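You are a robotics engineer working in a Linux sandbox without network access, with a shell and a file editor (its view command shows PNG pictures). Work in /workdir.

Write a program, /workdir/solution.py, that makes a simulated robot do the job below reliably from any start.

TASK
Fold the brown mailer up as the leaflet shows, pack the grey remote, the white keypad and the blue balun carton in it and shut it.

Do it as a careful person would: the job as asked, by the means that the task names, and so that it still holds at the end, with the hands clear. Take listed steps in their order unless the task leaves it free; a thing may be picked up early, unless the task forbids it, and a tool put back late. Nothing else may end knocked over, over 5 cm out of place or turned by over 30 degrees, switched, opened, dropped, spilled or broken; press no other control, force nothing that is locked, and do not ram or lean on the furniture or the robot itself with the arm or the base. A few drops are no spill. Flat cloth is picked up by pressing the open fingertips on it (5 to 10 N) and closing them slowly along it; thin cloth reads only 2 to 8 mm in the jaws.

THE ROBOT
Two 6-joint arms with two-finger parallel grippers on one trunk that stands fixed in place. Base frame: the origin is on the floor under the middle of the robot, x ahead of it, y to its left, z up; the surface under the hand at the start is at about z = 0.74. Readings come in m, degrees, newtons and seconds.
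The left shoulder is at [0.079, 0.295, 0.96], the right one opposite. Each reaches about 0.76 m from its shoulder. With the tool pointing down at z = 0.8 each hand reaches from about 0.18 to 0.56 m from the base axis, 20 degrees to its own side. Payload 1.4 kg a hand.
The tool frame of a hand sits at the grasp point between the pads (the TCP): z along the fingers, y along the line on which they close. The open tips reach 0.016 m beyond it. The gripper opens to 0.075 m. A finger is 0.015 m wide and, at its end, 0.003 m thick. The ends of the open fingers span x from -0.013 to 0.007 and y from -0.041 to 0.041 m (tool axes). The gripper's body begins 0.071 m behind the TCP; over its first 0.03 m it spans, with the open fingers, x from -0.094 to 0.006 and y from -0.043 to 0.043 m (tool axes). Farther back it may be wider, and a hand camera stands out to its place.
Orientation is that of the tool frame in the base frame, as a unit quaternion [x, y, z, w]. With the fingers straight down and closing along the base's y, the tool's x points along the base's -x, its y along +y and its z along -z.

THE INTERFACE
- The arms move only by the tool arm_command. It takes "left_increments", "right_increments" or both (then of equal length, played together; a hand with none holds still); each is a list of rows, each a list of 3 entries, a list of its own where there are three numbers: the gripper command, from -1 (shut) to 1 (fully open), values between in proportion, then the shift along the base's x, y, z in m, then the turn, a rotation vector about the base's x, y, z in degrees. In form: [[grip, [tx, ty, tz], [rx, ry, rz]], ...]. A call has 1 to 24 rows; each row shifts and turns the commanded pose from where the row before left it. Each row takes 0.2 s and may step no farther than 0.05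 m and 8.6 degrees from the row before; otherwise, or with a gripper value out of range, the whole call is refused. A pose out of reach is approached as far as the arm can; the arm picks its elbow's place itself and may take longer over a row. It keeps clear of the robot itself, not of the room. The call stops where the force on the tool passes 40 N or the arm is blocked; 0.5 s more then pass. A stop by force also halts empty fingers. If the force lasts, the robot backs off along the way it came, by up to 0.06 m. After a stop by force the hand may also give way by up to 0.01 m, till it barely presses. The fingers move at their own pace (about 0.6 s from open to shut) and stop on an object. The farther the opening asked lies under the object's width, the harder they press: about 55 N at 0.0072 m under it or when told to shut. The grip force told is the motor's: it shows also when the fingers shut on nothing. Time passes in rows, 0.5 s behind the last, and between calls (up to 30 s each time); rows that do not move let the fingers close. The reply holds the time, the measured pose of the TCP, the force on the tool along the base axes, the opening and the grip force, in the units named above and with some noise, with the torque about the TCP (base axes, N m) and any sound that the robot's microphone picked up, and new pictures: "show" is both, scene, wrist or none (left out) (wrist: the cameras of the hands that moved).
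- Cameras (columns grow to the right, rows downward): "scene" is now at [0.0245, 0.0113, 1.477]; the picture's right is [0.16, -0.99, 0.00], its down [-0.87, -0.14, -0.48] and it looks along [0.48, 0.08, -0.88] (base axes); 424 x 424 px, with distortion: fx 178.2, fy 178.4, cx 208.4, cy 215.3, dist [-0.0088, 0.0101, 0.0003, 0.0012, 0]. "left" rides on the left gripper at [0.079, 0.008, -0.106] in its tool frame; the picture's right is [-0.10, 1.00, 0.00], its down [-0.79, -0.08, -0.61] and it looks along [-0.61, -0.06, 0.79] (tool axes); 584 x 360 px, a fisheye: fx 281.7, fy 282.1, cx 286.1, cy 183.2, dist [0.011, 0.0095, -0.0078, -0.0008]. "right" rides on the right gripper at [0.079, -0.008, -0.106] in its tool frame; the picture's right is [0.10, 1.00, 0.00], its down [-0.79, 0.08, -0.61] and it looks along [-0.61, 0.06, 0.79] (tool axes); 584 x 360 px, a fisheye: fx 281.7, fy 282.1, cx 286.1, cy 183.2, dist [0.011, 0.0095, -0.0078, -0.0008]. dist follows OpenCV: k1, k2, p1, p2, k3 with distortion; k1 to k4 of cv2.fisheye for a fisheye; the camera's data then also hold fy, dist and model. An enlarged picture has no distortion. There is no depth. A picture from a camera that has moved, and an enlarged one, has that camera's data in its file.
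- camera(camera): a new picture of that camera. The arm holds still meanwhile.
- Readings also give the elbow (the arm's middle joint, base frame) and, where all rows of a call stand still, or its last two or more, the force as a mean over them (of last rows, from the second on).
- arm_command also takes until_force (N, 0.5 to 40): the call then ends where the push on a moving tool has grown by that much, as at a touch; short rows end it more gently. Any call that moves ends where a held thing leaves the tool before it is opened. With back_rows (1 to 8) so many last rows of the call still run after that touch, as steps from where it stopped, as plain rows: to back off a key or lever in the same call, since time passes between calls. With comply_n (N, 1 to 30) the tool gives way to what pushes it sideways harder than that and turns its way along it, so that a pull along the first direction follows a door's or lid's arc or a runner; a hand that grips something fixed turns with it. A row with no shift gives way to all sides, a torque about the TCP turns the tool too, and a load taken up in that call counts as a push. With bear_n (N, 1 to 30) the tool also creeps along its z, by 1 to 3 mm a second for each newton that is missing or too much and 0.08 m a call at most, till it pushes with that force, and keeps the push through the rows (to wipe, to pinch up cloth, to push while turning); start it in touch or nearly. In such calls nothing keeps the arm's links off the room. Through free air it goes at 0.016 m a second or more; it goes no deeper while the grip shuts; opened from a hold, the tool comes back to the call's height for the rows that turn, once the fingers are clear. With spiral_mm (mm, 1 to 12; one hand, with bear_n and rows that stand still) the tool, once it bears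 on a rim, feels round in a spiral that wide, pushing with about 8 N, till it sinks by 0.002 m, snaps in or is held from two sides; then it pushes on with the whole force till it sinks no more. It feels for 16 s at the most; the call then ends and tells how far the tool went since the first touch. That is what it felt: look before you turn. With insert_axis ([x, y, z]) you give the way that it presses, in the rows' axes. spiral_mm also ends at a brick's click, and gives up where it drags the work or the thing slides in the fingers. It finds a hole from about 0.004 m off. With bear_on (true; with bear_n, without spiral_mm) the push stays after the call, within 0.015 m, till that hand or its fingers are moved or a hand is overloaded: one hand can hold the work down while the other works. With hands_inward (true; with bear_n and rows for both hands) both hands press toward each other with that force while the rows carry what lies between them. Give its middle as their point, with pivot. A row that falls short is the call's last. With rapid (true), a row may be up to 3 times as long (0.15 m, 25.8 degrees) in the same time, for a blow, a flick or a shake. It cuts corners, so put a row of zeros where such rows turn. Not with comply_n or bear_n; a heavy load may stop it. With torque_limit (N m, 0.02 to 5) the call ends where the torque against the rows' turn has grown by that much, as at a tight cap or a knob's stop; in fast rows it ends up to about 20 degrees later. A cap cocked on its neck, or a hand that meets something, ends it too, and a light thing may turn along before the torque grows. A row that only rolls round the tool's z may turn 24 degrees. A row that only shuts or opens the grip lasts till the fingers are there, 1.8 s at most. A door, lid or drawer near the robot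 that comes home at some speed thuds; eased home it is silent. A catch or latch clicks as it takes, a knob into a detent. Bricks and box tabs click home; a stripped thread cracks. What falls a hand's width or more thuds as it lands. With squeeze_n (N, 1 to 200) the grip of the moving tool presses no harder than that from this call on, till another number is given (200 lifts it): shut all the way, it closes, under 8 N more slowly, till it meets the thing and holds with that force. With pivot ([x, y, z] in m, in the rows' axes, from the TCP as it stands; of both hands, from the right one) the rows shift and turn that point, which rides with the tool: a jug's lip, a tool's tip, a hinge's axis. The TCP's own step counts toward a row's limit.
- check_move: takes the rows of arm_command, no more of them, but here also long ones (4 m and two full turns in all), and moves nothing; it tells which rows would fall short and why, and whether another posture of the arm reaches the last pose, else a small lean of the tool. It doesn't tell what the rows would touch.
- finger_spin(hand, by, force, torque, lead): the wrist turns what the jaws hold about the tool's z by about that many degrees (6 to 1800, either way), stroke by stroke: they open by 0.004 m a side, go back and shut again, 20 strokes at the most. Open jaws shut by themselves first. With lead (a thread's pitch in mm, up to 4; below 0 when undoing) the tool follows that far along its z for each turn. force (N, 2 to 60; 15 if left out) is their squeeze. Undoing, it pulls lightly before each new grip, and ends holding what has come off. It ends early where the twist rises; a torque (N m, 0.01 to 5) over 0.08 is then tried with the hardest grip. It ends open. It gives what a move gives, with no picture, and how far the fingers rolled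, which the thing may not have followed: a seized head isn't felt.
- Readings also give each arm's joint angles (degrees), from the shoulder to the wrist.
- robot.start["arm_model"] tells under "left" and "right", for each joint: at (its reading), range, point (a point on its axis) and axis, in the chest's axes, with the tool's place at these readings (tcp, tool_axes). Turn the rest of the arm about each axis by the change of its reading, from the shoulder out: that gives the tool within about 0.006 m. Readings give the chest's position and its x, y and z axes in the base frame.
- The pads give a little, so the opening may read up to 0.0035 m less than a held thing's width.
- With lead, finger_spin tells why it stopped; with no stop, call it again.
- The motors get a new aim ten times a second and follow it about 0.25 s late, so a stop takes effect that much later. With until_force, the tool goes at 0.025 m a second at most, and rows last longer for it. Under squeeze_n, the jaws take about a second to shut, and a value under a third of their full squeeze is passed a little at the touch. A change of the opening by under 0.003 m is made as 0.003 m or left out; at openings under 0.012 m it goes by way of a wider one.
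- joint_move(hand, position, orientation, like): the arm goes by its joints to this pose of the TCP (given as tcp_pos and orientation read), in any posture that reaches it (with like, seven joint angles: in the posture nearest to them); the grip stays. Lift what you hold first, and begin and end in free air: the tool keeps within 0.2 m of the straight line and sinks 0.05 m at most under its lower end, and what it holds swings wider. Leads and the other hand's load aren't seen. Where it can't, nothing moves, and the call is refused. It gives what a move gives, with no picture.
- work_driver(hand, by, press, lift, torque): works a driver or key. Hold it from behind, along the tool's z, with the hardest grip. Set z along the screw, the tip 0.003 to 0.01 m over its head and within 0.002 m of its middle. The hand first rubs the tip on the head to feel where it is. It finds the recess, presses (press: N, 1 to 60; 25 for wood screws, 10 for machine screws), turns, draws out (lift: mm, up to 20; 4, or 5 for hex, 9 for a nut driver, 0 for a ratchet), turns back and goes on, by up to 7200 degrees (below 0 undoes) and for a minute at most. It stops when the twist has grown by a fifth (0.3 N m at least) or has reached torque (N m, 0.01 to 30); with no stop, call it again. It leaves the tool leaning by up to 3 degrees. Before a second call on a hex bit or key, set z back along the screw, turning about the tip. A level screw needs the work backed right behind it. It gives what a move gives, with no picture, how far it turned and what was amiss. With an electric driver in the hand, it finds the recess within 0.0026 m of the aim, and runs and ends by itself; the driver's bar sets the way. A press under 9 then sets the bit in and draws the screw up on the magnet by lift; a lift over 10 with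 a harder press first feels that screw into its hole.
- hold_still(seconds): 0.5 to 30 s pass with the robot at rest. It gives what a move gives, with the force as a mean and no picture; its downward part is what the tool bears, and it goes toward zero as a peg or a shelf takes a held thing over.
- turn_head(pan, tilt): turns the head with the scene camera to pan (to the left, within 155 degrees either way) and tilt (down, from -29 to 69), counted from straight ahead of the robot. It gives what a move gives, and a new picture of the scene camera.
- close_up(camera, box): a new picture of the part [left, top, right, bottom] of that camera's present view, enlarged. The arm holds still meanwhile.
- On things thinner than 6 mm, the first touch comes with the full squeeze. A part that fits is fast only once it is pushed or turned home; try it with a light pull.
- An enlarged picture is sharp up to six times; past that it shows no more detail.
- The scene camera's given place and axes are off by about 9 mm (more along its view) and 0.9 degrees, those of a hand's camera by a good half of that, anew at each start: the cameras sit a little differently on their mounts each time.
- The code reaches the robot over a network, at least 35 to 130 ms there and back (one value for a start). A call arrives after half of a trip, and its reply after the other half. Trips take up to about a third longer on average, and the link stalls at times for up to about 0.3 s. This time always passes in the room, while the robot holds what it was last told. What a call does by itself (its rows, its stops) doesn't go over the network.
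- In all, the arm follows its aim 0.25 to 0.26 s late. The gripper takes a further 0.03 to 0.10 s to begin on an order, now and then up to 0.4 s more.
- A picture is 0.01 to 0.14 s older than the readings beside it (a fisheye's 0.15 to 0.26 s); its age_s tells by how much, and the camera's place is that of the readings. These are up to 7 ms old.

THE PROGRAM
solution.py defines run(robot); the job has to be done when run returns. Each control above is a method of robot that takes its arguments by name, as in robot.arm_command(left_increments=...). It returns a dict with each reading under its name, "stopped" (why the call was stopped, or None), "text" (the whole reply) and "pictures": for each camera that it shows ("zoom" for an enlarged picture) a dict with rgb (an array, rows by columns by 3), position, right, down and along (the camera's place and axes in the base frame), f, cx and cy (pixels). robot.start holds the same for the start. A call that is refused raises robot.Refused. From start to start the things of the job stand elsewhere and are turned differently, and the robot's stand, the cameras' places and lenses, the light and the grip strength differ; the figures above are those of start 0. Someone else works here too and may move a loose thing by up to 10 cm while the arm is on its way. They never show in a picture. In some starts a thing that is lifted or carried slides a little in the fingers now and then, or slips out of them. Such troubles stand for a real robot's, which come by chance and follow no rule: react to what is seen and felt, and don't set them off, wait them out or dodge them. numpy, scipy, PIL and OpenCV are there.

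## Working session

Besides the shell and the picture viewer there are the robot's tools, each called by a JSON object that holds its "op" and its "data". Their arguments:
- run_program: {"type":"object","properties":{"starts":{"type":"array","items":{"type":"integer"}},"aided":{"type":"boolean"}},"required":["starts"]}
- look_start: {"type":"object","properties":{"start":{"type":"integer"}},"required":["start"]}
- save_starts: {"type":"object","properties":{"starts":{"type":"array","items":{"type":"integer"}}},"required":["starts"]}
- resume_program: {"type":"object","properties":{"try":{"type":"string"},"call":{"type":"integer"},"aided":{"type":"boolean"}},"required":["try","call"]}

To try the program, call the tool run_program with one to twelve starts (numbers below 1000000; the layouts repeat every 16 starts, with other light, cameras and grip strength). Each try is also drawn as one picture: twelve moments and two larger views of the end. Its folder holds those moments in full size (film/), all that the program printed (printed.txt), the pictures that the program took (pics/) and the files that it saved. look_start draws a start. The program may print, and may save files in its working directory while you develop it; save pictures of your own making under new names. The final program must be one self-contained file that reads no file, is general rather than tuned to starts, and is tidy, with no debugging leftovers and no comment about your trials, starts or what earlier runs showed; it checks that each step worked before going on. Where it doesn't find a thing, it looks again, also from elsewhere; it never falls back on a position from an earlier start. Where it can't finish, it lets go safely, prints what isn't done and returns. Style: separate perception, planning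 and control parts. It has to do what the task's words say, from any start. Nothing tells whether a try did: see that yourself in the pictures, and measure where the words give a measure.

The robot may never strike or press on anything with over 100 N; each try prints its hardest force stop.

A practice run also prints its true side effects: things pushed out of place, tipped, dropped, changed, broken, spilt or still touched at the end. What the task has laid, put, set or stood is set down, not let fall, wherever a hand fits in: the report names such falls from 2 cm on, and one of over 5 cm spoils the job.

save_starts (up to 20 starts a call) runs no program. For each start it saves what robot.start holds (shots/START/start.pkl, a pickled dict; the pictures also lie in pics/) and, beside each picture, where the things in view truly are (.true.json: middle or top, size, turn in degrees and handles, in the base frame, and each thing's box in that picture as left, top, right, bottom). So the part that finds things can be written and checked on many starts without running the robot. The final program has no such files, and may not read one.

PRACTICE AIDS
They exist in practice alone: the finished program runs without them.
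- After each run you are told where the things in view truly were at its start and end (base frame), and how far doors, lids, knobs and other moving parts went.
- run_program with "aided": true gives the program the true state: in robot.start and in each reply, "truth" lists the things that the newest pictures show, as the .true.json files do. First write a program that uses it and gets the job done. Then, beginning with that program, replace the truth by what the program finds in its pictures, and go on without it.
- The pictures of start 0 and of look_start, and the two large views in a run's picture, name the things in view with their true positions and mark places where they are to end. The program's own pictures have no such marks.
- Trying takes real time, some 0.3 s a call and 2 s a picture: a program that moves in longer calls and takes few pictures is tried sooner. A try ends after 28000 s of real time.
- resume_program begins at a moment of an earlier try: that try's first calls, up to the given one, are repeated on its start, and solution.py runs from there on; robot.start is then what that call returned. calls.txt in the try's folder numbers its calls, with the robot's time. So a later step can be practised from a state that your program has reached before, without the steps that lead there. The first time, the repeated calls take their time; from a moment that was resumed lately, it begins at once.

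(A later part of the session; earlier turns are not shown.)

```bash
cd /workdir; cut -c1-200 runs/120_start112/log.txt
```

```text
> press -1 back panel #194-202 t260 
  look #203  (440,14,-63) q0.95 err -2,0,-0.2 
4 15 z0 0.2 (-120.7,0.7 r179.5 F[-7.  1.] b0) (-110.6,50.5 r176.7 F[-6. -3.] b14)
  look #213  (441,13,-62) q0.95 err -2,-1,-0.6 
4 15 z0 -0.3 (-120.6,0.2 r179.5 F[-7.  2.] b0) (-110.6,51.8 r177.4 F[-6. -4.] b14)
  look #221  (442,13,-62) q0.94 err -1,-1,-0.3 
4 15 z0 -0.2 (-120.9,-0.4 r179.5 F[-8.  2.] b0) (-103.7,72.1 r177.8 F[-5. -2.] b21)
  look #231  (443,13,-62) q0.96 err -2,0,0.0 tilt2 
4 15 z0 0.1 (-120.8,-0.5 r179.5 F[-8.  2.] b1) (-103.2,71.1 r177.0 F[-6. -3.] b22)
  look #242  (443,13,-61) q0.97 err -2,-0,-0.8 tilt2 
4 15 z0 -0.4 (-120.6,2.0 r179.5 F[-9.  3.] b2) (-90.3,96.5 r177.9 F[-12.   2.] b31)
  look #253  (445,12,-61) q0.95 err -1,0,-0.5 tilt5 
4 15 z0 -0.5 (-121.0,0.8 r179.5 F[-9.  3.] b1) (-68.0,122.2 r176.2 F[-13.   2.] b43)
```

```bash
cd /workdir && wc -l src/*.py && cat src/g_job.py
```

```text
   239 src/a_geom.py
    89 src/b_model.py
   194 src/c1_vision.py
    55 src/c2_calibration.py
   156 src/c3_table.py
    96 src/c4_tracker.py
   139 src/c5_eyes.py
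   108 src/d1_routes.py
   157 src/d2_table_moves.py
   178 src/d3_fold_poses.py
   131 src/e_control.py
   428 src/f_hands.py
   333 src/g_job.py
  2303 total


# ---------------------------------------------------------------------------
# The job
# ---------------------------------------------------------------------------

class Unfinished(Exception):
    """A step failed again and again."""


PITCHES = (0, -15, 15, -30, 30)
HEAD_TURNS = ((0, 60), (12, 55), (-12, 55), (0, 64))


class Job:
    def __init__(self, robot):
        self.arms = Arms(robot)
        self.eyes = Eyes(robot, self.arms)
        self.hands = Hands(self.arms, self.eyes)
        self.calibrated, self.reserved = False, None
        self.latched, self.packed, self.inside = set(), [], None

    def steps(self):
        return [('find the mailer and the items', self.get_bearings),
                ('make room for the mailer', self.make_room),
                ('fold the front wall', self.fold_front),
                ('fold the back wall', self.fold_back),
                ('fold the ears', self.fold_ears),
                ('fold and lock the side walls', self.lock_sides),
                ('pack the items', self.pack),
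                ("fold the lid's tuck and wings", self.fold_lid_flaps),
                ('shut the mailer', self.shut)]

    def insist(self, what, done, act, look, tries=4):
        """Acts and looks until something is done. After a setback the hands let go and the eyes start afresh."""
        for attempt in range(tries):
            if done():
                return
            try:
                act(attempt)
                look()
            except Setback as setback:
                print(f'Setback, {what}: {setback}')
                self.hands.withdraw()
                try:
                    look()
                except Setback as setback:
                    print(f'Setback, {what}: {setback}')
        if not done():
            raise Unfinished(what)

    def insist_on_fold(self, name, least, act, loose, tries=4):
        what = f'the {name} folded' if isinstance(name, str) else f'the {HAND_NAME[name[1]]} {name[0]} folded'
        self.insist(what, lambda: self.eyes.folds[name] >= least, act,
                    lambda: self.eyes.look({name: least + 10}, {}, loose={name: (-10, 110), **loose}), tries)

    def search_missing(self):
        for item in ITEMS:
            if item not in self.eyes.items and item not in self.packed:
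                self.hands.search(item)

    def survey(self):
        self.hands.stand_aside()
        self.eyes.find_blank()
        self.eyes.survey()
        self.reserved = work_area(self.eyes.plan, self.eyes.place)
        if self.calibrated:
            self.search_missing()

    def get_bearings(self):
        eyes, hands = self.eyes, self.hands

        def calibrate(attempt):
            eyes.turn_head(*HEAD_TURNS[attempt])
            self.survey()
            self.arms.errors = eyes.calibrate(hands.look_round())
            for side in SIDES:
                self.arms.take_stock(side)
            self.calibrated = True

        self.insist('the arms calibrated', lambda: self.calibrated, calibrate, lambda: None)
        eyes.items.clear()

    def allowed_cells(self, item):
        plan = self.eyes.plan
        taken = plan.covered([place(item_corners(other)) for other, place in self.eyes.items.items() if other != item], 28)
        return (cv2.erode(self.eyes.free.astype(np.uint8), plan.disc(12)) > 0) & ~taken

    def nearer_first(self, item):
        return sorted(SIDES, key=lambda s: norm(self.eyes.items[item].p - shoulder(s)))

    def packing_side(self, item, least):
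        sides = self.nearer_first(item) if item in self.eyes.items else []
        return next((s for s in sides if best_grip(self.hands.room(s), self.eyes.items[item], least=least)), None)

    def is_stowed(self, item):
        return item in self.eyes.items and not self.reserved[self.eyes.plan.cells(self.eyes.items[item](footprint(item, -6)))].any()

    def stow(self, item):
        """Brings an item a step nearer to a place out of the mailer's way, if it can be one where a hand takes it from straight above.
        One that is too far off is drawn nearer first; one with no room on its side is laid on the flat blank for the other hand."""
        eyes, hands = self.eyes, self.hands
        if item not in eyes.items:
            raise Setback(f'the {item} is not to be seen')
        place, rooms = eyes.items[item], {s: hands.room(s) for s in SIDES}
        grips = {s: best_grip(rooms[s], place, PITCHES) for s in self.nearer_first(item)}
        takers = [s for s in grips if grips[s]]
        if not takers:
            side, top = next(iter(grips)), place.p + ITEM_HEIGHT * UP
            pull = unit((vec(400, -250 * side, 0) - top) * (1, 1, 0))
            return hands.slide({side: pressing_path(side, [top + t * pull for t in np.linspace(-8, 70, 13)])[0]}, 11)
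        clear = free_places(item, eyes.plan, self.allowed_cells(item) & ~self.reserved, place.p[:2])
        options = [(clear, s, s, pitches) for pitches in ((0,), PITCHES) for s in takers]
        if eyes.folds['front'] < 20:
            options += [(free_places(item, eyes.plan, self.allowed_cells(item), vec(400, 0)), s, -s, (0,)) for s in takers]
        for places, side, next_side, pitches in options:
            goal = stowing_place(places, rooms[side], grips[side], rooms[next_side], pitches)
            if goal:
                hands.take(side, item, PITCHES)
                held = hands.load[3]
                hands.put_down(goal if np.trace(held.R.T @ grips[side].R) > 1 else goal @ Pose(turn_z(180)))
                return hands.stand_aside()
        raise Setback(f'there is no place for the {item}')

    def stow_all(self):
        self.insist('the items found', lambda: len(self.eyes.items) == len(ITEMS), lambda _: self.survey(), lambda: None)
        for item in sorted(ITEMS, key=lambda item: norm(self.eyes.items[item].p - WALLS_PLACE.p), reverse=True):
            self.insist(f'the {item} out of the way', lambda: self.is_stowed(item), lambda _: self.stow(item), self.survey, tries=8)

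    def make_room(self):
        eyes, hands = self.eyes, self.hands

        def drag(_):
            hands.slide(drag_paths(eyes.place, *drag_stroke(eyes.place), eyes.front_edge()), 20)

        self.stow_all()
        self.insist('the blank in the middle', lambda: blank_is_placed(eyes.place), drag, eyes.find_blank, tries=16)
        self.survey()
        self.stow_all()

    def fold_front(self):
        eyes, hands = self.eyes, self.hands

        def act(attempt):
            start = eyes.folds['front']
            if start > 25:
                hands.press(-1, 'floor, clear of the front')
                hands.reach_round_front(start)
            else:
                hands.press(-1, 'back panel')
                if eyes.folds['back'] < 8:
                    eyes.look()
                    if not any(hands.peel(tilt, force) for tilt, force in ((4, 15), (4, 18), (6, 14))):
                        raise Setback('the front edge slipped off the finger')
                hands.reach_under_front()
                hands.press(-1, 'floor, clear of the front')
                eyes.look({'back': 14, 'front': 5}, loose={'back': (0, 30)})
            hands.fold_front(start)
            hands.rest(1)

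        self.insist_on_fold('front', 60, act, {'back': (0, 30)}, tries=5)
        hands.rest(-1)

    def fold_back(self):
        eyes, hands = self.eyes, self.hands

        def square_up():
            if not back_in_reach(eyes.place, eyes.fence):
                self.hold_wall(-1, back_place(eyes.fence))
                hands.rest(-1)
                eyes.look(loose={'front': (50, 100)})

        def lift(_):
            square_up()
            hands.press(1, 'floor, clear of the lid')
            eyes.look()
            hands.raise_back()
            hands.rest(-1)

        def bend(_):
            square_up()
            hands.press(1, 'side flap')
            eyes.look()
            hands.fold_back()
            hands.rest(-1)

        self.insist_on_fold('back', 38, lift, {})
        self.insist_on_fold('back', 74, bend, {'front': (40, 100)})
        hands.rest(1)

    def hold_wall(self, side, place=None):
        """Has a hand pinch the front wall, and the mailer stand at place."""
        eyes, hands = self.eyes, self.hands
        if hands.holds[side] != 'front wall':
            if hands.holds[-side]:
                hands.rest(-side)
                eyes.look(loose={'front': (50, 100)})
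            hands.release(side)
            hands.pinch_wall(side)
            eyes.folds['front'] = 89.0
            if place:
                hands.shift_mailer(side, place)
            eyes.look()

    def fold_ears(self):
        for side in SIDES:
            for wall in ('back', 'front'):
                def act(_):
                    self.hold_wall(-side, SIDES_PLACE)
                    self.hands.fold_ear(side, wall)
                    self.hands.rest(side)

                self.insist_on_fold((wall + ' ear', side), 72, act, {'back': (55, 100)})

    def lock_sides(self):
        eyes, hands = self.eyes, self.hands
        for side in (-1, 1):
            outer, top, inner = ((name, side) for name in ('outer', 'top', 'inner'))
            locked = {outer: 90.0, top: 88.0, inner: 92.0, 'front': 89.0, 'back': 89.0, ('front ear', side): 90.0, ('back ear', side): 90.0}

            def lift(_):
                self.hold_wall(-side, SIDES_PLACE)
                hands.raise_side(side)
                hands.rest(side)

            def roll(_):
                self.hold_wall(-side, SIDES_PLACE)
                if eyes.folds['back'] < 85:
                    hands.straighten_back(side)
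                if hands.roll_side(side):
                    self.latched.add(side)
                hands.rest(side)

            def look():
                eyes.look(locked, {outer: 52.0, top: 37.0, inner: 70.0}, {outer: 50.0, top: 10.0, inner: 10.0}, loose={outer: (30, 95)})
                if eyes.folds[outer] < 78:
                    self.latched.discard(side)

            self.insist_on_fold(outer, 30, lift, {})
            self.insist(f'the {HAND_NAME[side]} wall locked', lambda: side in self.latched, roll, look)
            eyes.settle_folds(locked)

    def pack(self):
        eyes, hands = self.eyes, self.hands

        def place_mailer(_):
            side = next((s for s in SIDES if hands.holds[s]), -1)
            self.hold_wall(side)
            hands.shift_mailer(side, goal)
            hands.rest(side)

        def look(item=None):
            hands.stand_aside()
            inside = eyes.look_inside()
            if item and inside[item] > self.inside[item] + 900:
                self.packed.append(item)
            self.inside = inside
            eyes.find_items([other for other in ITEMS if other not in self.packed])
            self.search_missing()

        def put_in(item, attempt):
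            side = self.packing_side(item, min(6 + 2 * attempt, 11))
            if side is None:
                return self.stow(item)
            hands.take(side, item)
            hands.put_in(len(self.packed))
            hands.rest(side)

        goal = packing_place(eyes.front_edge())
        self.insist('the mailer in place for packing', lambda: not any(hands.holds.values()) and norm(eyes.place.p - goal.p) < 12, place_mailer, look)
        self.reserved = packing_area(eyes.plan, eyes.place)
        for item in ITEMS:
            self.insist(f'the {item} packed', lambda: item in self.packed, lambda n: put_in(item, n), lambda: look(item), tries=7)

    def fold_lid_flaps(self):
        eyes, hands = self.eyes, self.hands

        def fold_tuck(_):
            hands.pinch_lid(-1)
            eyes.look()
            hands.fold_tuck(1)
            hands.rest(1)
            hands.rest(-1)

        self.insist_on_fold('tuck', 60, fold_tuck, {'lid': (-15, 30)})
        for side in (-1, 1):
            def fold_wing(_):
                self.hold_wall(-side)
                hands.fold_wing(side)
                hands.rest(side)

            self.insist_on_fold(('wing', side), 84, fold_wing, {'lid': (-15, 30)})

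    def shut(self):
        eyes, hands = self.eyes, self.hands

        def break_lid(_):
            self.hold_wall(-1)
            hands.shift_mailer(-1, shutting_place(eyes.front_edge()))
            hands.rest(-1)
            eyes.look()
            hands.break_lid(1)
            hands.rest(1)

        def look():
            hands.go(-1, OPEN, hands.poses(-1).side_view(), settle=False)
            eyes.look_at_lid(-1)

        def act(_):
            if not tuck_is_inside(eyes.folds):
                hands.enter_tuck(1)
                look()
            if tuck_is_inside(eyes.folds):
                hands.press_lid(1)
            hands.rest(1)

        self.insist_on_fold('lid', 20, break_lid, {'lid': (-15, 55)})
        hands.rest(-1)
        self.insist('the lid shut', lambda: eyes.folds['lid'] > 85, act, look)
        hands.rest(-1)


def run(robot):
    job = Job(robot)
    steps = job.steps()
    try:
        while steps:
            steps[0][1]()
            steps.pop(0)
        print('The mailer is folded, packed and shut.')
    except (Unfinished, Setback, robot.Refused) as trouble:
        job.hands.withdraw()
        print(f'Stopped at: {trouble}. Not done: ' + '; '.join(name for name, _ in steps) + '.')
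```

```bash
cd /workdir && cat src/f_hands.py
```

```text
class Hands:
    """The single moves of the job. Each goes by what the eyes last saw."""

    def __init__(self, arms, eyes):
        self.arms, self.eyes = arms, eyes
        self.holds = dict.fromkeys(SIDES)
        self.load = None

    def poses(self, side):
        return Poses(side, self.eyes.place, self.eyes.folds)

    def room(self, side, gap=OPEN):
        other = arm_balls(-side, self.arms.tool(-side), self.arms.gap(-side))
        return Room(side, gap, self.eyes.obstacles(), other)

    def go(self, side, opening, pose, settle=True):
        """Takes a free hand round whatever is in its way to a pose."""
        self.arms.move(side, opening, *self.room(side, opening).route(self.arms.aim[side], pose))
        if settle:
            self.arms.settle(side)

    def rest(self, side):
        if norm(self.arms.aim[side].p - rest_pose(side).p) > 30:
            self.release(side)
            self.go(side, self.arms.opening[side], rest_pose(side), settle=False)

    def stand_aside(self):
        self.arms.move_both({s: [aside_pose(s)] for s in SIDES})

    def release(self, side):
        """Ends a hold on the mailer."""
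        hold, self.holds[side] = self.holds[side], None
        if hold == 'lid':
            self.arms.follow(side, 40)
            self.arms.shift(side, -105 * self.arms.aim[side].R[:, 2], speed=100)
        elif hold == 'front wall':
            self.arms.follow(side, 36)
            self.arms.shift(side, 75 * UP, speed=100)
        elif hold == 'lid face':
            self.arms.shift(side, 80 * UP)
        elif hold:
            self.arms.shift(side, (HOLDS[hold][1] + 5) * UP, speed=FAST)
            self.arms.take_stock(side)

    def withdraw(self):
        """After a setback: puts down what is held and takes both hands off the work."""
        def free(side):
            if self.load and self.load[0] == side:
                self.put_down(self.load[2])
            elif not self.holds[side] and self.room(side, self.arms.gap(side)).clearance(self.arms.tool(side)) < 20:
                self.arms.shift(side, -50 * self.arms.aim[side].R[:, 2] + 15 * UP)
            self.rest(side)

        for side in sorted(SIDES, key=lambda s: bool(self.holds[s])):
            for _ in range(3):
                try:
                    free(side)
                    break
                except Setback:
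                    self.load = None

    # The flat blank

    def look_round(self):
        """Both hands look at the blank from several sides. Gives the sightings."""
        sightings = []
        for side in SIDES:
            for pose in viewpoints(self.room(side), self.eyes.mounts[side], self.eyes.place((0, 50, 0)), 6):
                self.go(side, OPEN, pose, settle=False)
                view = self.eyes.hand_view(side)
                sightings.append((side, self.arms.read_tool(side), view))
            self.go(side, OPEN, aside_pose(side), settle=False)
        return sightings

    def slide(self, paths, force):
        """Presses shut fingers on something flat and draws it along."""
        arms, pressing = self.arms, {}
        for side, path in paths.items():
            self.go(side, 0, path[0].shifted(45 * UP), settle=False)
            arms.move(side, path[0].shifted(18 * UP))
            height = arms.touch(side, 18)
            if height is None:
                raise Setback('the fingers met nothing to press on')
            path = [pose.shifted(arms.tool(side).p - path[0].p) for pose in path]
            pull = 0.4 * unit(path[-1].p - path[0].p)
            pressing[side] = [leaning(side, path[0], -force * UP)] + [leaning(side, pose, force * (pull - UP)) for pose in path]
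        arms.move_both({s: path[:1] for s, path in pressing.items()}, CREEP)
        arms.move_both({s: path[1:] for s, path in pressing.items()}, 150)
        arms.move_both({s: [path[-1].shifted(45 * UP)] for s, path in paths.items()}, 100)
        for side in paths:
            arms.take_stock(side)
        arms.move_both({s: [rest_pose(s)] for s in paths})

    # The items

    def search(self, item):
        """Looks for an item with the hands' cameras."""
        for side in SIDES:
            found = False
            for pose in lookouts(side):
                if not found and self.room(side).clearance(pose) > SAFE:
                    self.go(side, OPEN, pose, settle=False)
                    found = self.eyes.item_in_sight(side, item)
            self.rest(side)
            if found:
                return

    def _come_over(self, side, item, pitches):
        """Brings the open hand over an item. Gives the item's place and the grip for it."""
        place = self.eyes.items.get(item)
        grip = place and best_grip(self.room(side), place, pitches, 0)
        if grip is None:
            raise Setback(f'the {item} is not where the hand can take it')
        self.go(side, OPEN, (place @ grip).shifted(85 * UP), settle=False)
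        return place, grip

    def _come_round(self, side, item, pitches):
        """Lowers the open fingers on either side of an item, and looks on the way in case it is moved meanwhile."""
        arms, eyes = self.arms, self.eyes
        for chances_left in (3, 2, 1, 0):
            place, _ = self._come_over(side, item, pitches)
            if not eyes.item_below(side, item):
                self.rest(side)
                eyes.find_items([item])
            if chances_left and item in eyes.items and norm(eyes.items[item].p - place.p) > 25:
                continue
            place, grip = self._come_over(side, item, pitches)
            arms.move(side, (place @ grip).shifted(22 * UP))
            arms.settle(side)
            arms.touch(side, 22)
            height = arms.tool(side).p[2] - (place @ grip).p[2]
            arms.follow(side, (place @ grip).shifted((height + 3.5) * UP))
            moved = chances_left > 1 and eyes.item_below(side, item, 0.7) and norm(eyes.items[item].p - place.p) > 14
            if height < 6 and not moved:
                return place, grip
            arms.shift(side, 50 * UP, speed=FAST)
        raise Setback(f'a finger came down on something beside the {item}')

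    def take(self, side, item, pitches=(0,)):
        """Grips an item across its width and lifts it a little."""
        arms = self.arms
        place, grip = self._come_round(side, item, pitches)
        arms.follow(side, 0, squeeze_n=25)
        if not -6 < arms.gap(side) - ITEMS[item][1] < 3:
            arms.follow(side, OPEN, squeeze_n=200)
            raise Setback(f'the jaws did not shut across the {item}')
        del self.eyes.items[item]
        self.load = (side, item, place, grip)
        self.carry((place @ grip).shifted(32 * UP), speed=100)

    def carry(self, *path, speed=150, **options):
        side, item = self.load[:2]
        try:
            ended = self.arms.move(side, *path, speed=speed, holding=True, **options)
            if self.arms.gap(side) < ITEMS[item][1] - 8:
                raise Setback(f'the {item} has slipped out of the fingers')
            return ended
        except Setback:
            if self.arms.gap(side) < ITEMS[item][1] - 8:
                self.load = None
                self.arms.follow(side, 30, squeeze_n=200)
            raise

    def put_down(self, place):
        side, item, _, grip = self.load
        self.carry(*level_path(side, self.arms.aim[side], (place @ grip).shifted(32 * UP)))
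        self.carry((place @ grip).shifted(10 * UP), speed=SLOW)
        self.arms.touch(side, 10, 7, holding=True)
        self.load = None
        self.arms.follow(side, min(OPEN, ITEMS[item][1] + 18), squeeze_n=200)
        self.arms.shift(side, 60 * UP, speed=FAST)
        self.eyes.items[item] = place

    def put_in(self, level):
        """Lays the held item on the pile in the mailer."""
        side, item = self.load[:2]
        arms, poses = self.arms, self.poses(side)
        beside, height = poses.packing(62, 300, -20), 27 + level * ITEM_HEIGHT
        self.carry(*level_path(side, arms.aim[side], beside), poses.packing(112, 195, -15), poses.packing(112, 0, -15))
        arms.settle(side)
        self.carry(poses.packing(100), speed=SLOW)
        for _ in range(2):
            if self.carry(poses.packing(height), speed=CREEP, until_force=10):
                break
        way_out = [poses.packing(80), poses.packing(108, 0, -15), poses.packing(112, 195, -15), poses.packing(112, 300, -30)]
        if arms.tool(side).p[2] - poses.packing(height).p[2] > 8:
            self.carry(*way_out[1:])
            raise Setback(f'something is in the way of the {item}')
        self.load = None
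        arms.follow(side, arms.gap(side) + 8, squeeze_n=200)
        arms.move(side, *way_out, speed=150)

    # Holding the mailer

    def press(self, side, hold):
        """Presses the card to the table with the shut fingers and leaves them pressing."""
        if self.holds[side] == hold:
            return
        self.release(side)
        arms, poses = self.arms, self.poses(side)
        spot, over, R, force = HOLDS[hold]
        self.go(side, 0, poses.at(vec(*spot, over), R), settle=False)
        arms.move(side, poses.at(vec(*spot, 25), R))
        arms.settle(side, 3, tries=1)
        self.holds[side] = hold
        if arms.touch(side, 25) is None:
            raise Setback('the fingers met nothing to press on')
        touched = poses.where(arms.tool(side))
        arms.follow(side, *(poses.at(touched, R, force=-share * force * UP) for share in (0.5, 1)), speed=30)
        arms.follow(side, arms.aim[side], arms.aim[side], bear_n=(3 - force) * R[2, 2], bear_on=True)

    def _pinch(self, side, hold):
        self.holds[side] = hold
        self.arms.follow(side, 0)
        if not 0.7 < self.arms.gap(side) < 4.5:
            raise Setback(f'the jaws did not shut on the {hold} alone')

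    def pinch_wall(self, side):
        poses, angle = self.poses(side), self.eyes.folds['front']
        self.go(side, 44, poses.front_wall(angle, 70))
        self.arms.follow(side, poses.front_wall(angle))
        self._pinch(side, 'front wall')
        self.arms.follow(side, poses.front_wall())

    def shift_mailer(self, side, place):
        """Slides the mailer by its pinched front wall."""
        goal = Poses(side, place, self.eyes.folds)
        self.arms.follow(side, goal.front_wall(rise=3), goal.front_wall(), speed=70)
        self.eyes.place = place

    def pinch_lid(self, side):
        poses = self.poses(side)
        self.go(side, *poses.lid_edge(70, 36, 20, 40, 73, out=105))
        self.arms.follow(side, poses.lid_edge(70, 36, 20, 40, 73)[1])
        self._pinch(side, 'lid')

    # Folding. Card springs back, so each crease is bent well past its angle and kept there for a while.

    def peel(self, tilt, force):
        """With the back panel held, pushes a finger against the front edge and lifts it by friction alone.
        That leaves a slight fold in the back crease, so that fingers fit under either end."""
        arms, poses = self.arms, self.poses(1)
        self.go(1, OPEN, poses.peel(vec(45, -134, 50), tilt))
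        arms.move(1, poses.peel(vec(45, -134, 14), tilt))
        arms.touch(1, 14)
        down = poses.where(arms.tool(1), OPEN / 2)
        arms.follow(1, poses.peel(down, tilt, -4 * UP), poses.peel(down + (0, 18, 0), tilt, (0, 3, -4)), speed=CREEP)
        edge = np.minimum(poses.where(arms.tool(1), OPEN / 2), (np.inf, np.inf, down[2]))
        path, crease = [poses.peel(edge, tilt, (0, force, -9))] * 2, edge + (0, 179.5, 0)
        for angle in (1, 2, 3.5, 5, 8, 11, 16, 24, 32, 44):
            outward = spoke(90 - angle)
            path.append(poses.peel(crease + 179.5 * outward, tilt, UP - force * outward))
        arms.follow(1, *path)
        lifted = (poses.where(arms.tool(1), OPEN / 2) - crease) @ outward > 169.5
        if lifted:
            arms.wait(4)
        arms.shift(1, poses.place.R @ (0, -50, 20), speed=FAST)
        return lifted

    def reach_under_front(self):
        """Slips a finger under the front, and with it makes sure of the slight fold in the back crease."""
        poses = self.poses(1)
        gap, under = poses.front(0, 32, rise=14, x=62)
        before = under.shifted(poses.place.R @ (9.8, -36.7, 0))
        self.go(1, gap, before.shifted(50 * UP))
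        self.arms.move(1, before)
        self.arms.follow(1, under, *(poses.under_floor(angle, 2) for angle in (15, 30, 45)))
        self.arms.wait(7)
        self.arms.follow(1, *(poses.under_floor(angle) for angle in (30, 15)), under)
        self.arms.touch(1, 14)

    def reach_round_front(self, angle):
        poses = self.poses(1)
        self.go(1, *poses.front(angle, 90, rise=20))
        self.arms.follow(1, poses.front(angle, 85)[1], poses.front(angle)[1])

    def fold_front(self, start):
        poses, path = self.poses(1), []
        for angle, radius in ((10, 33), (25, 38), (45, 44), (70, 47), (90, 47), (110, 47), (130, 47), (145, 47)):
            path += poses.front(angle, radius, 5) if angle > start else ()
        self.arms.follow(1, *path, speed=45)
        self.arms.wait(10)
        way_out = [poses.front(angle) for angle in (120, 95, 70)] + [poses.front(67, 85), poses.front(67, 85, rise=50)]
        self.arms.follow(1, *(pose for _, pose in way_out), speed=100)

    def raise_back(self):
        poses, start = self.poses(-1), max(16, self.eyes.folds['back'])
        self.go(-1, 60, poses.under_lid(start, x=165, lower=18).shifted(60 * UP))
        self.arms.follow(-1, poses.under_lid(start, x=165, lower=18), speed=100)
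        self.arms.follow(-1, poses.under_lid(start, x=110, lower=18), poses.under_lid(start, 1))
        self.arms.follow(-1, *(poses.under_lid(angle, 2.5) for angle in (30, 45, 60, 75, 92) if angle > start), speed=70)
        self.arms.wait(8)
        self.arms.follow(-1, *(poses.under_lid(angle) for angle in (75, 60, 45)), poses.under_lid(45, x=180), speed=100)

    def fold_back(self):
        poses, start = self.poses(-1), self.eyes.folds['back'] - 3
        self.go(-1, 0, poses.behind_lid(start, x=BESIDE_WING, off=10))
        self.arms.follow(-1, poses.behind_lid(start, off=10), speed=100)
        steps = ((60, 2.5), (75, 2.5), (90, 3), (105, 3), (120, 3.5), (135, 4), (148, 4))
        self.arms.follow(-1, *(poses.behind_lid(angle, force) for angle, force in steps if angle > start), speed=70)
        self.arms.wait(10)
        self.arms.follow(-1, *(poses.behind_lid(angle) for angle in (125, 105, 85, 75)), poses.behind_lid(75, x=BESIDE_WING), speed=100)

    def straighten_back(self, side):
        poses, start = self.poses(side), min(70, self.eyes.folds['back'])
        self.go(side, 0, poses.behind_wing(start, x=200, off=20))
        self.arms.follow(side, poses.behind_wing(start, off=20), speed=100)
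        self.arms.follow(side, poses.behind_wing(80, 1), poses.behind_wing(97, 1))
        self.arms.wait(5)
        self.arms.follow(side, poses.behind_wing(72, off=15), poses.behind_wing(72, x=200, off=15), speed=100)

    def fold_ear(self, side, wall):
        arms, poses = self.arms, self.poses(side)
        if wall == 'back':
            self.go(side, 0, poses.ear(wall, -15, radius=85))
        else:
            self.go(side, 0, poses.ear(wall, -10, off=12).shifted(70 * UP))
        arms.follow(side, poses.ear(wall, -10, off=12), speed=120)
        arms.follow(side, *(poses.ear(wall, angle, 2.5) for angle in (*range(15, 121, 15), 133, 148)), speed=70)
        arms.wait(10)
        clear = poses.ear(wall, 60, radius=80)
        arms.follow(side, *(poses.ear(wall, angle) for angle in (120, 95, 75, 60)), clear, clear.shifted(60 * UP), speed=100)

    def raise_side(self, side):
        """The holding hand tips the mailer, so that a finger fits under the side flap and can lift it."""
        arms, poses, held = self.arms, self.poses(side), self.arms.aim[-side]
        self.go(side, 0, poses.flap(270, 70), settle=False)
        arms.follow(-side, self.poses(-side).tipped(7) @ poses.place.inverse() @ held)
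        arms.move(side, poses.flap(262, 16))
        arms.settle(side)
        arms.follow(side, poses.flap(255, 12), poses.flap(190, 12))
        arms.move_both({-side: [held], side: [poses.flap(160, 11)]}, SLOW)
        arms.follow(side, *(poses.outer_wall(angle) for angle in (15, 30, 45, 60, 77, 92)))
        arms.wait(5)
        arms.follow(side, poses.outer_wall(70, 0), poses.outer_wall(50, 0), poses.flap(200, 45, 45), poses.flap(270, 35, 45), speed=100)

    def roll_side(self, side):
        """Rolls the side flap over the ears and pushes its tabs into the floor. True where they were heard to click."""
        arms, poses, clicks = self.arms, self.poses(side), self.arms.clicks
        self.go(side, *poses.roll(235, 80, 45, 69, 20))
        for step in ROLL_PATH:
            arms.follow(side, *poses.roll(*step, force=(-2, 0, 0) if step[0] < 60 else None), speed=50)
        for squeeze, push in ((13, 18), (16, 24), (11, 26)):
            arms.follow(side, *poses.roll(89, 21, 0, 0, 40))
            arms.wait(2)
            arms.follow(side, poses.roll(89, 22, 0, 8, 44)[1], squeeze_n=squeeze)
            for z, down in ((16, 0), (13, 5), (13, push - 6)):
                arms.follow(side, poses.roll(89, z, 0, 8, 46, (0, 0, -down))[1], speed=15)
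            arms.follow(side, *poses.roll(90, 13, 0, 16, 46, (0, 0, -push)), squeeze_n=200)
            arms.wait(2)
            if arms.clicks > clicks:
                arms.follow(side, poses.roll(90, 13, 0, 16, 46, (0, 0, -25))[1], speed=15)
                arms.wait(1.5)
                break
            arms.follow(side, poses.roll(89, 21, 0, 16, 40)[1])
        arms.follow(side, *poses.roll(85, 30, 0, 24, 46))
        arms.shift(side, -75 * arms.aim[side].R[:, 2])
        return arms.clicks > clicks

    def fold_tuck(self, side):
        """The stiff crease bends the wrist aside, so the finger's lag sets how hard it leans into the next step."""
        arms, poses, held = self.arms, self.poses(side), self.arms.aim[-side]
        self.go(side, *poses.lid_edge(25, 157, -27, 56, 60, out=90))
        arms.follow(side, poses.lid_edge(25, 157, -27, 56, 50)[1], poses.lid_edge(25, 157, -8, 56, 50)[1])
        angle, force = -5.0, 8.0
        for _ in range(16):
            goal = min(angle + 18, 122)
            gap, pose = poses.tuck(goal, force)
            brace = leaning(-side, held, -poses.lid.R[:, 2] * force * max(cos(goal), 0), held.inverse()(pose(FINGERTIP)))
            arms.move_both({side: [gap, pose], -side: [brace]}, SLOW)
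            _, along, inward = poses.where(arms.tool(side), gap / 2, poses.lid)
            angle = atan2(inward, along - 123.4 - LID_LENGTH)
            force = np.clip(force + 0.2 * (goal - angle), 3, 16)
            if angle > 117:
                break
        arms.wait(5)
        way_out = [poses.lid_edge(25, 112, 48, 56, 50), poses.lid_edge(25, 140, 48, 56, 50), poses.lid_edge(25, 140, 48, 56, 60, out=90)]
        arms.move_both({side: [pose for _, pose in way_out], -side: [held]}, SLOW)

    def fold_wing(self, side):
        arms, poses, held = self.arms, self.poses(side), self.arms.aim[-side]
        self.go(side, 0, poses.wing(-15, out=56))
        arms.follow(side, poses.wing(-10, off=12), speed=120)
        arms.follow(side, *(poses.wing(angle, 3.5) for angle in range(15, 121, 15)), speed=45)
        arms.move_both({side: [poses.wing(angle, force) for angle, force in ((135, 4), (150, 5), (165, 6.5), (175, 7))],
                        -side: [leaning(-side, held, -3 * poses.place.R[:, 1])]}, SLOW)
        arms.wait(6)
        arms.move_both({side: [poses.wing(angle) for angle in (150, 120, 95, 75, 60)] + [poses.wing(60, out=56)], -side: [held]}, 100)

    def break_lid(self, side):
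        """Takes the lid by its corner with the tuck and bends its hinge, so that it leans over the mailer."""
        arms, poses, start = self.arms, self.poses(side), self.eyes.folds['lid']
        self.go(side, *poses.lid_corner(start, gap=38, rise=50, behind=-40, to_front=15))
        arms.follow(side, poses.lid_corner(start, gap=38, rise=35, behind=12, to_front=0)[1])
        arms.settle(side)
        arms.follow(side, poses.lid_corner(start, gap=38, rise=2, behind=12)[1], *poses.lid_corner(start, behind=1))
        steps = [step for step in ((8, 12, 2), (16, 12), (24, 11), (32, 9), (40, 8), (50, 7)) if step[0] > start + 3]
        arms.follow(side, *(poses.lid_corner(*step)[1] for step in [(start + 3, 8, 2)] + steps), speed=40)
        arms.wait(6)
        arms.follow(side, *poses.lid_corner(35, gap=30), *poses.lid_corner(20, gap=40, rise=5), poses.lid_corner(20, gap=40, rise=35)[1])

    def _reach_lid(self, side):
        poses, angle = self.poses(side), self.eyes.folds['lid']
        self.go(side, 0, poses.on_lid(angle, along=130, off=25))
        self.holds[side] = 'lid face'
        self.arms.follow(side, poses.on_lid(angle, off=10))

    def enter_tuck(self, side):
        """One hand brings the lid down, and stays on it, while the other bends the tuck in behind the front wall."""
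        arms, lid, tuck = self.arms, self.poses(side), self.poses(-side)
        start, bent_to = self.eyes.folds['lid'], self.eyes.folds['tuck']
        self._reach_lid(side)
        self.go(-side, 0, tuck.on_tuck(start, bent_to, off=30))
        for angle, bend, on_lid, on_tuck in ((0, bent_to, 1, 1), (39, 100, 4, 3.5), (46, 120, 8, 7), (52, 122, 11, 7),
                                             (58, 120, 13, 7), (65, 116, 13, 7)):
            angle = max(angle, start + 2)
            arms.move_both({side: [lid.on_lid(angle, on_lid, 3)], -side: [tuck.on_tuck(angle, bend, on_tuck)]}, 40)
        arms.follow(-side, tuck.on_tuck(65, 95), tuck.on_tuck(65, 95, off=40).shifted(20 * UP))

    def press_lid(self, side):
        if not self.holds[side]:
            self._reach_lid(side)
        poses, start = self.poses(side), self.eyes.folds['lid']
        steps = [(angle, force) for angle, force in ((72, 17), (80, 19), (86, 21)) if angle > start]
        self.arms.follow(side, *(poses.on_lid(*step) for step in steps + [(90, 23), (90, 28)]), speed=30)
        self.arms.wait(10)
```

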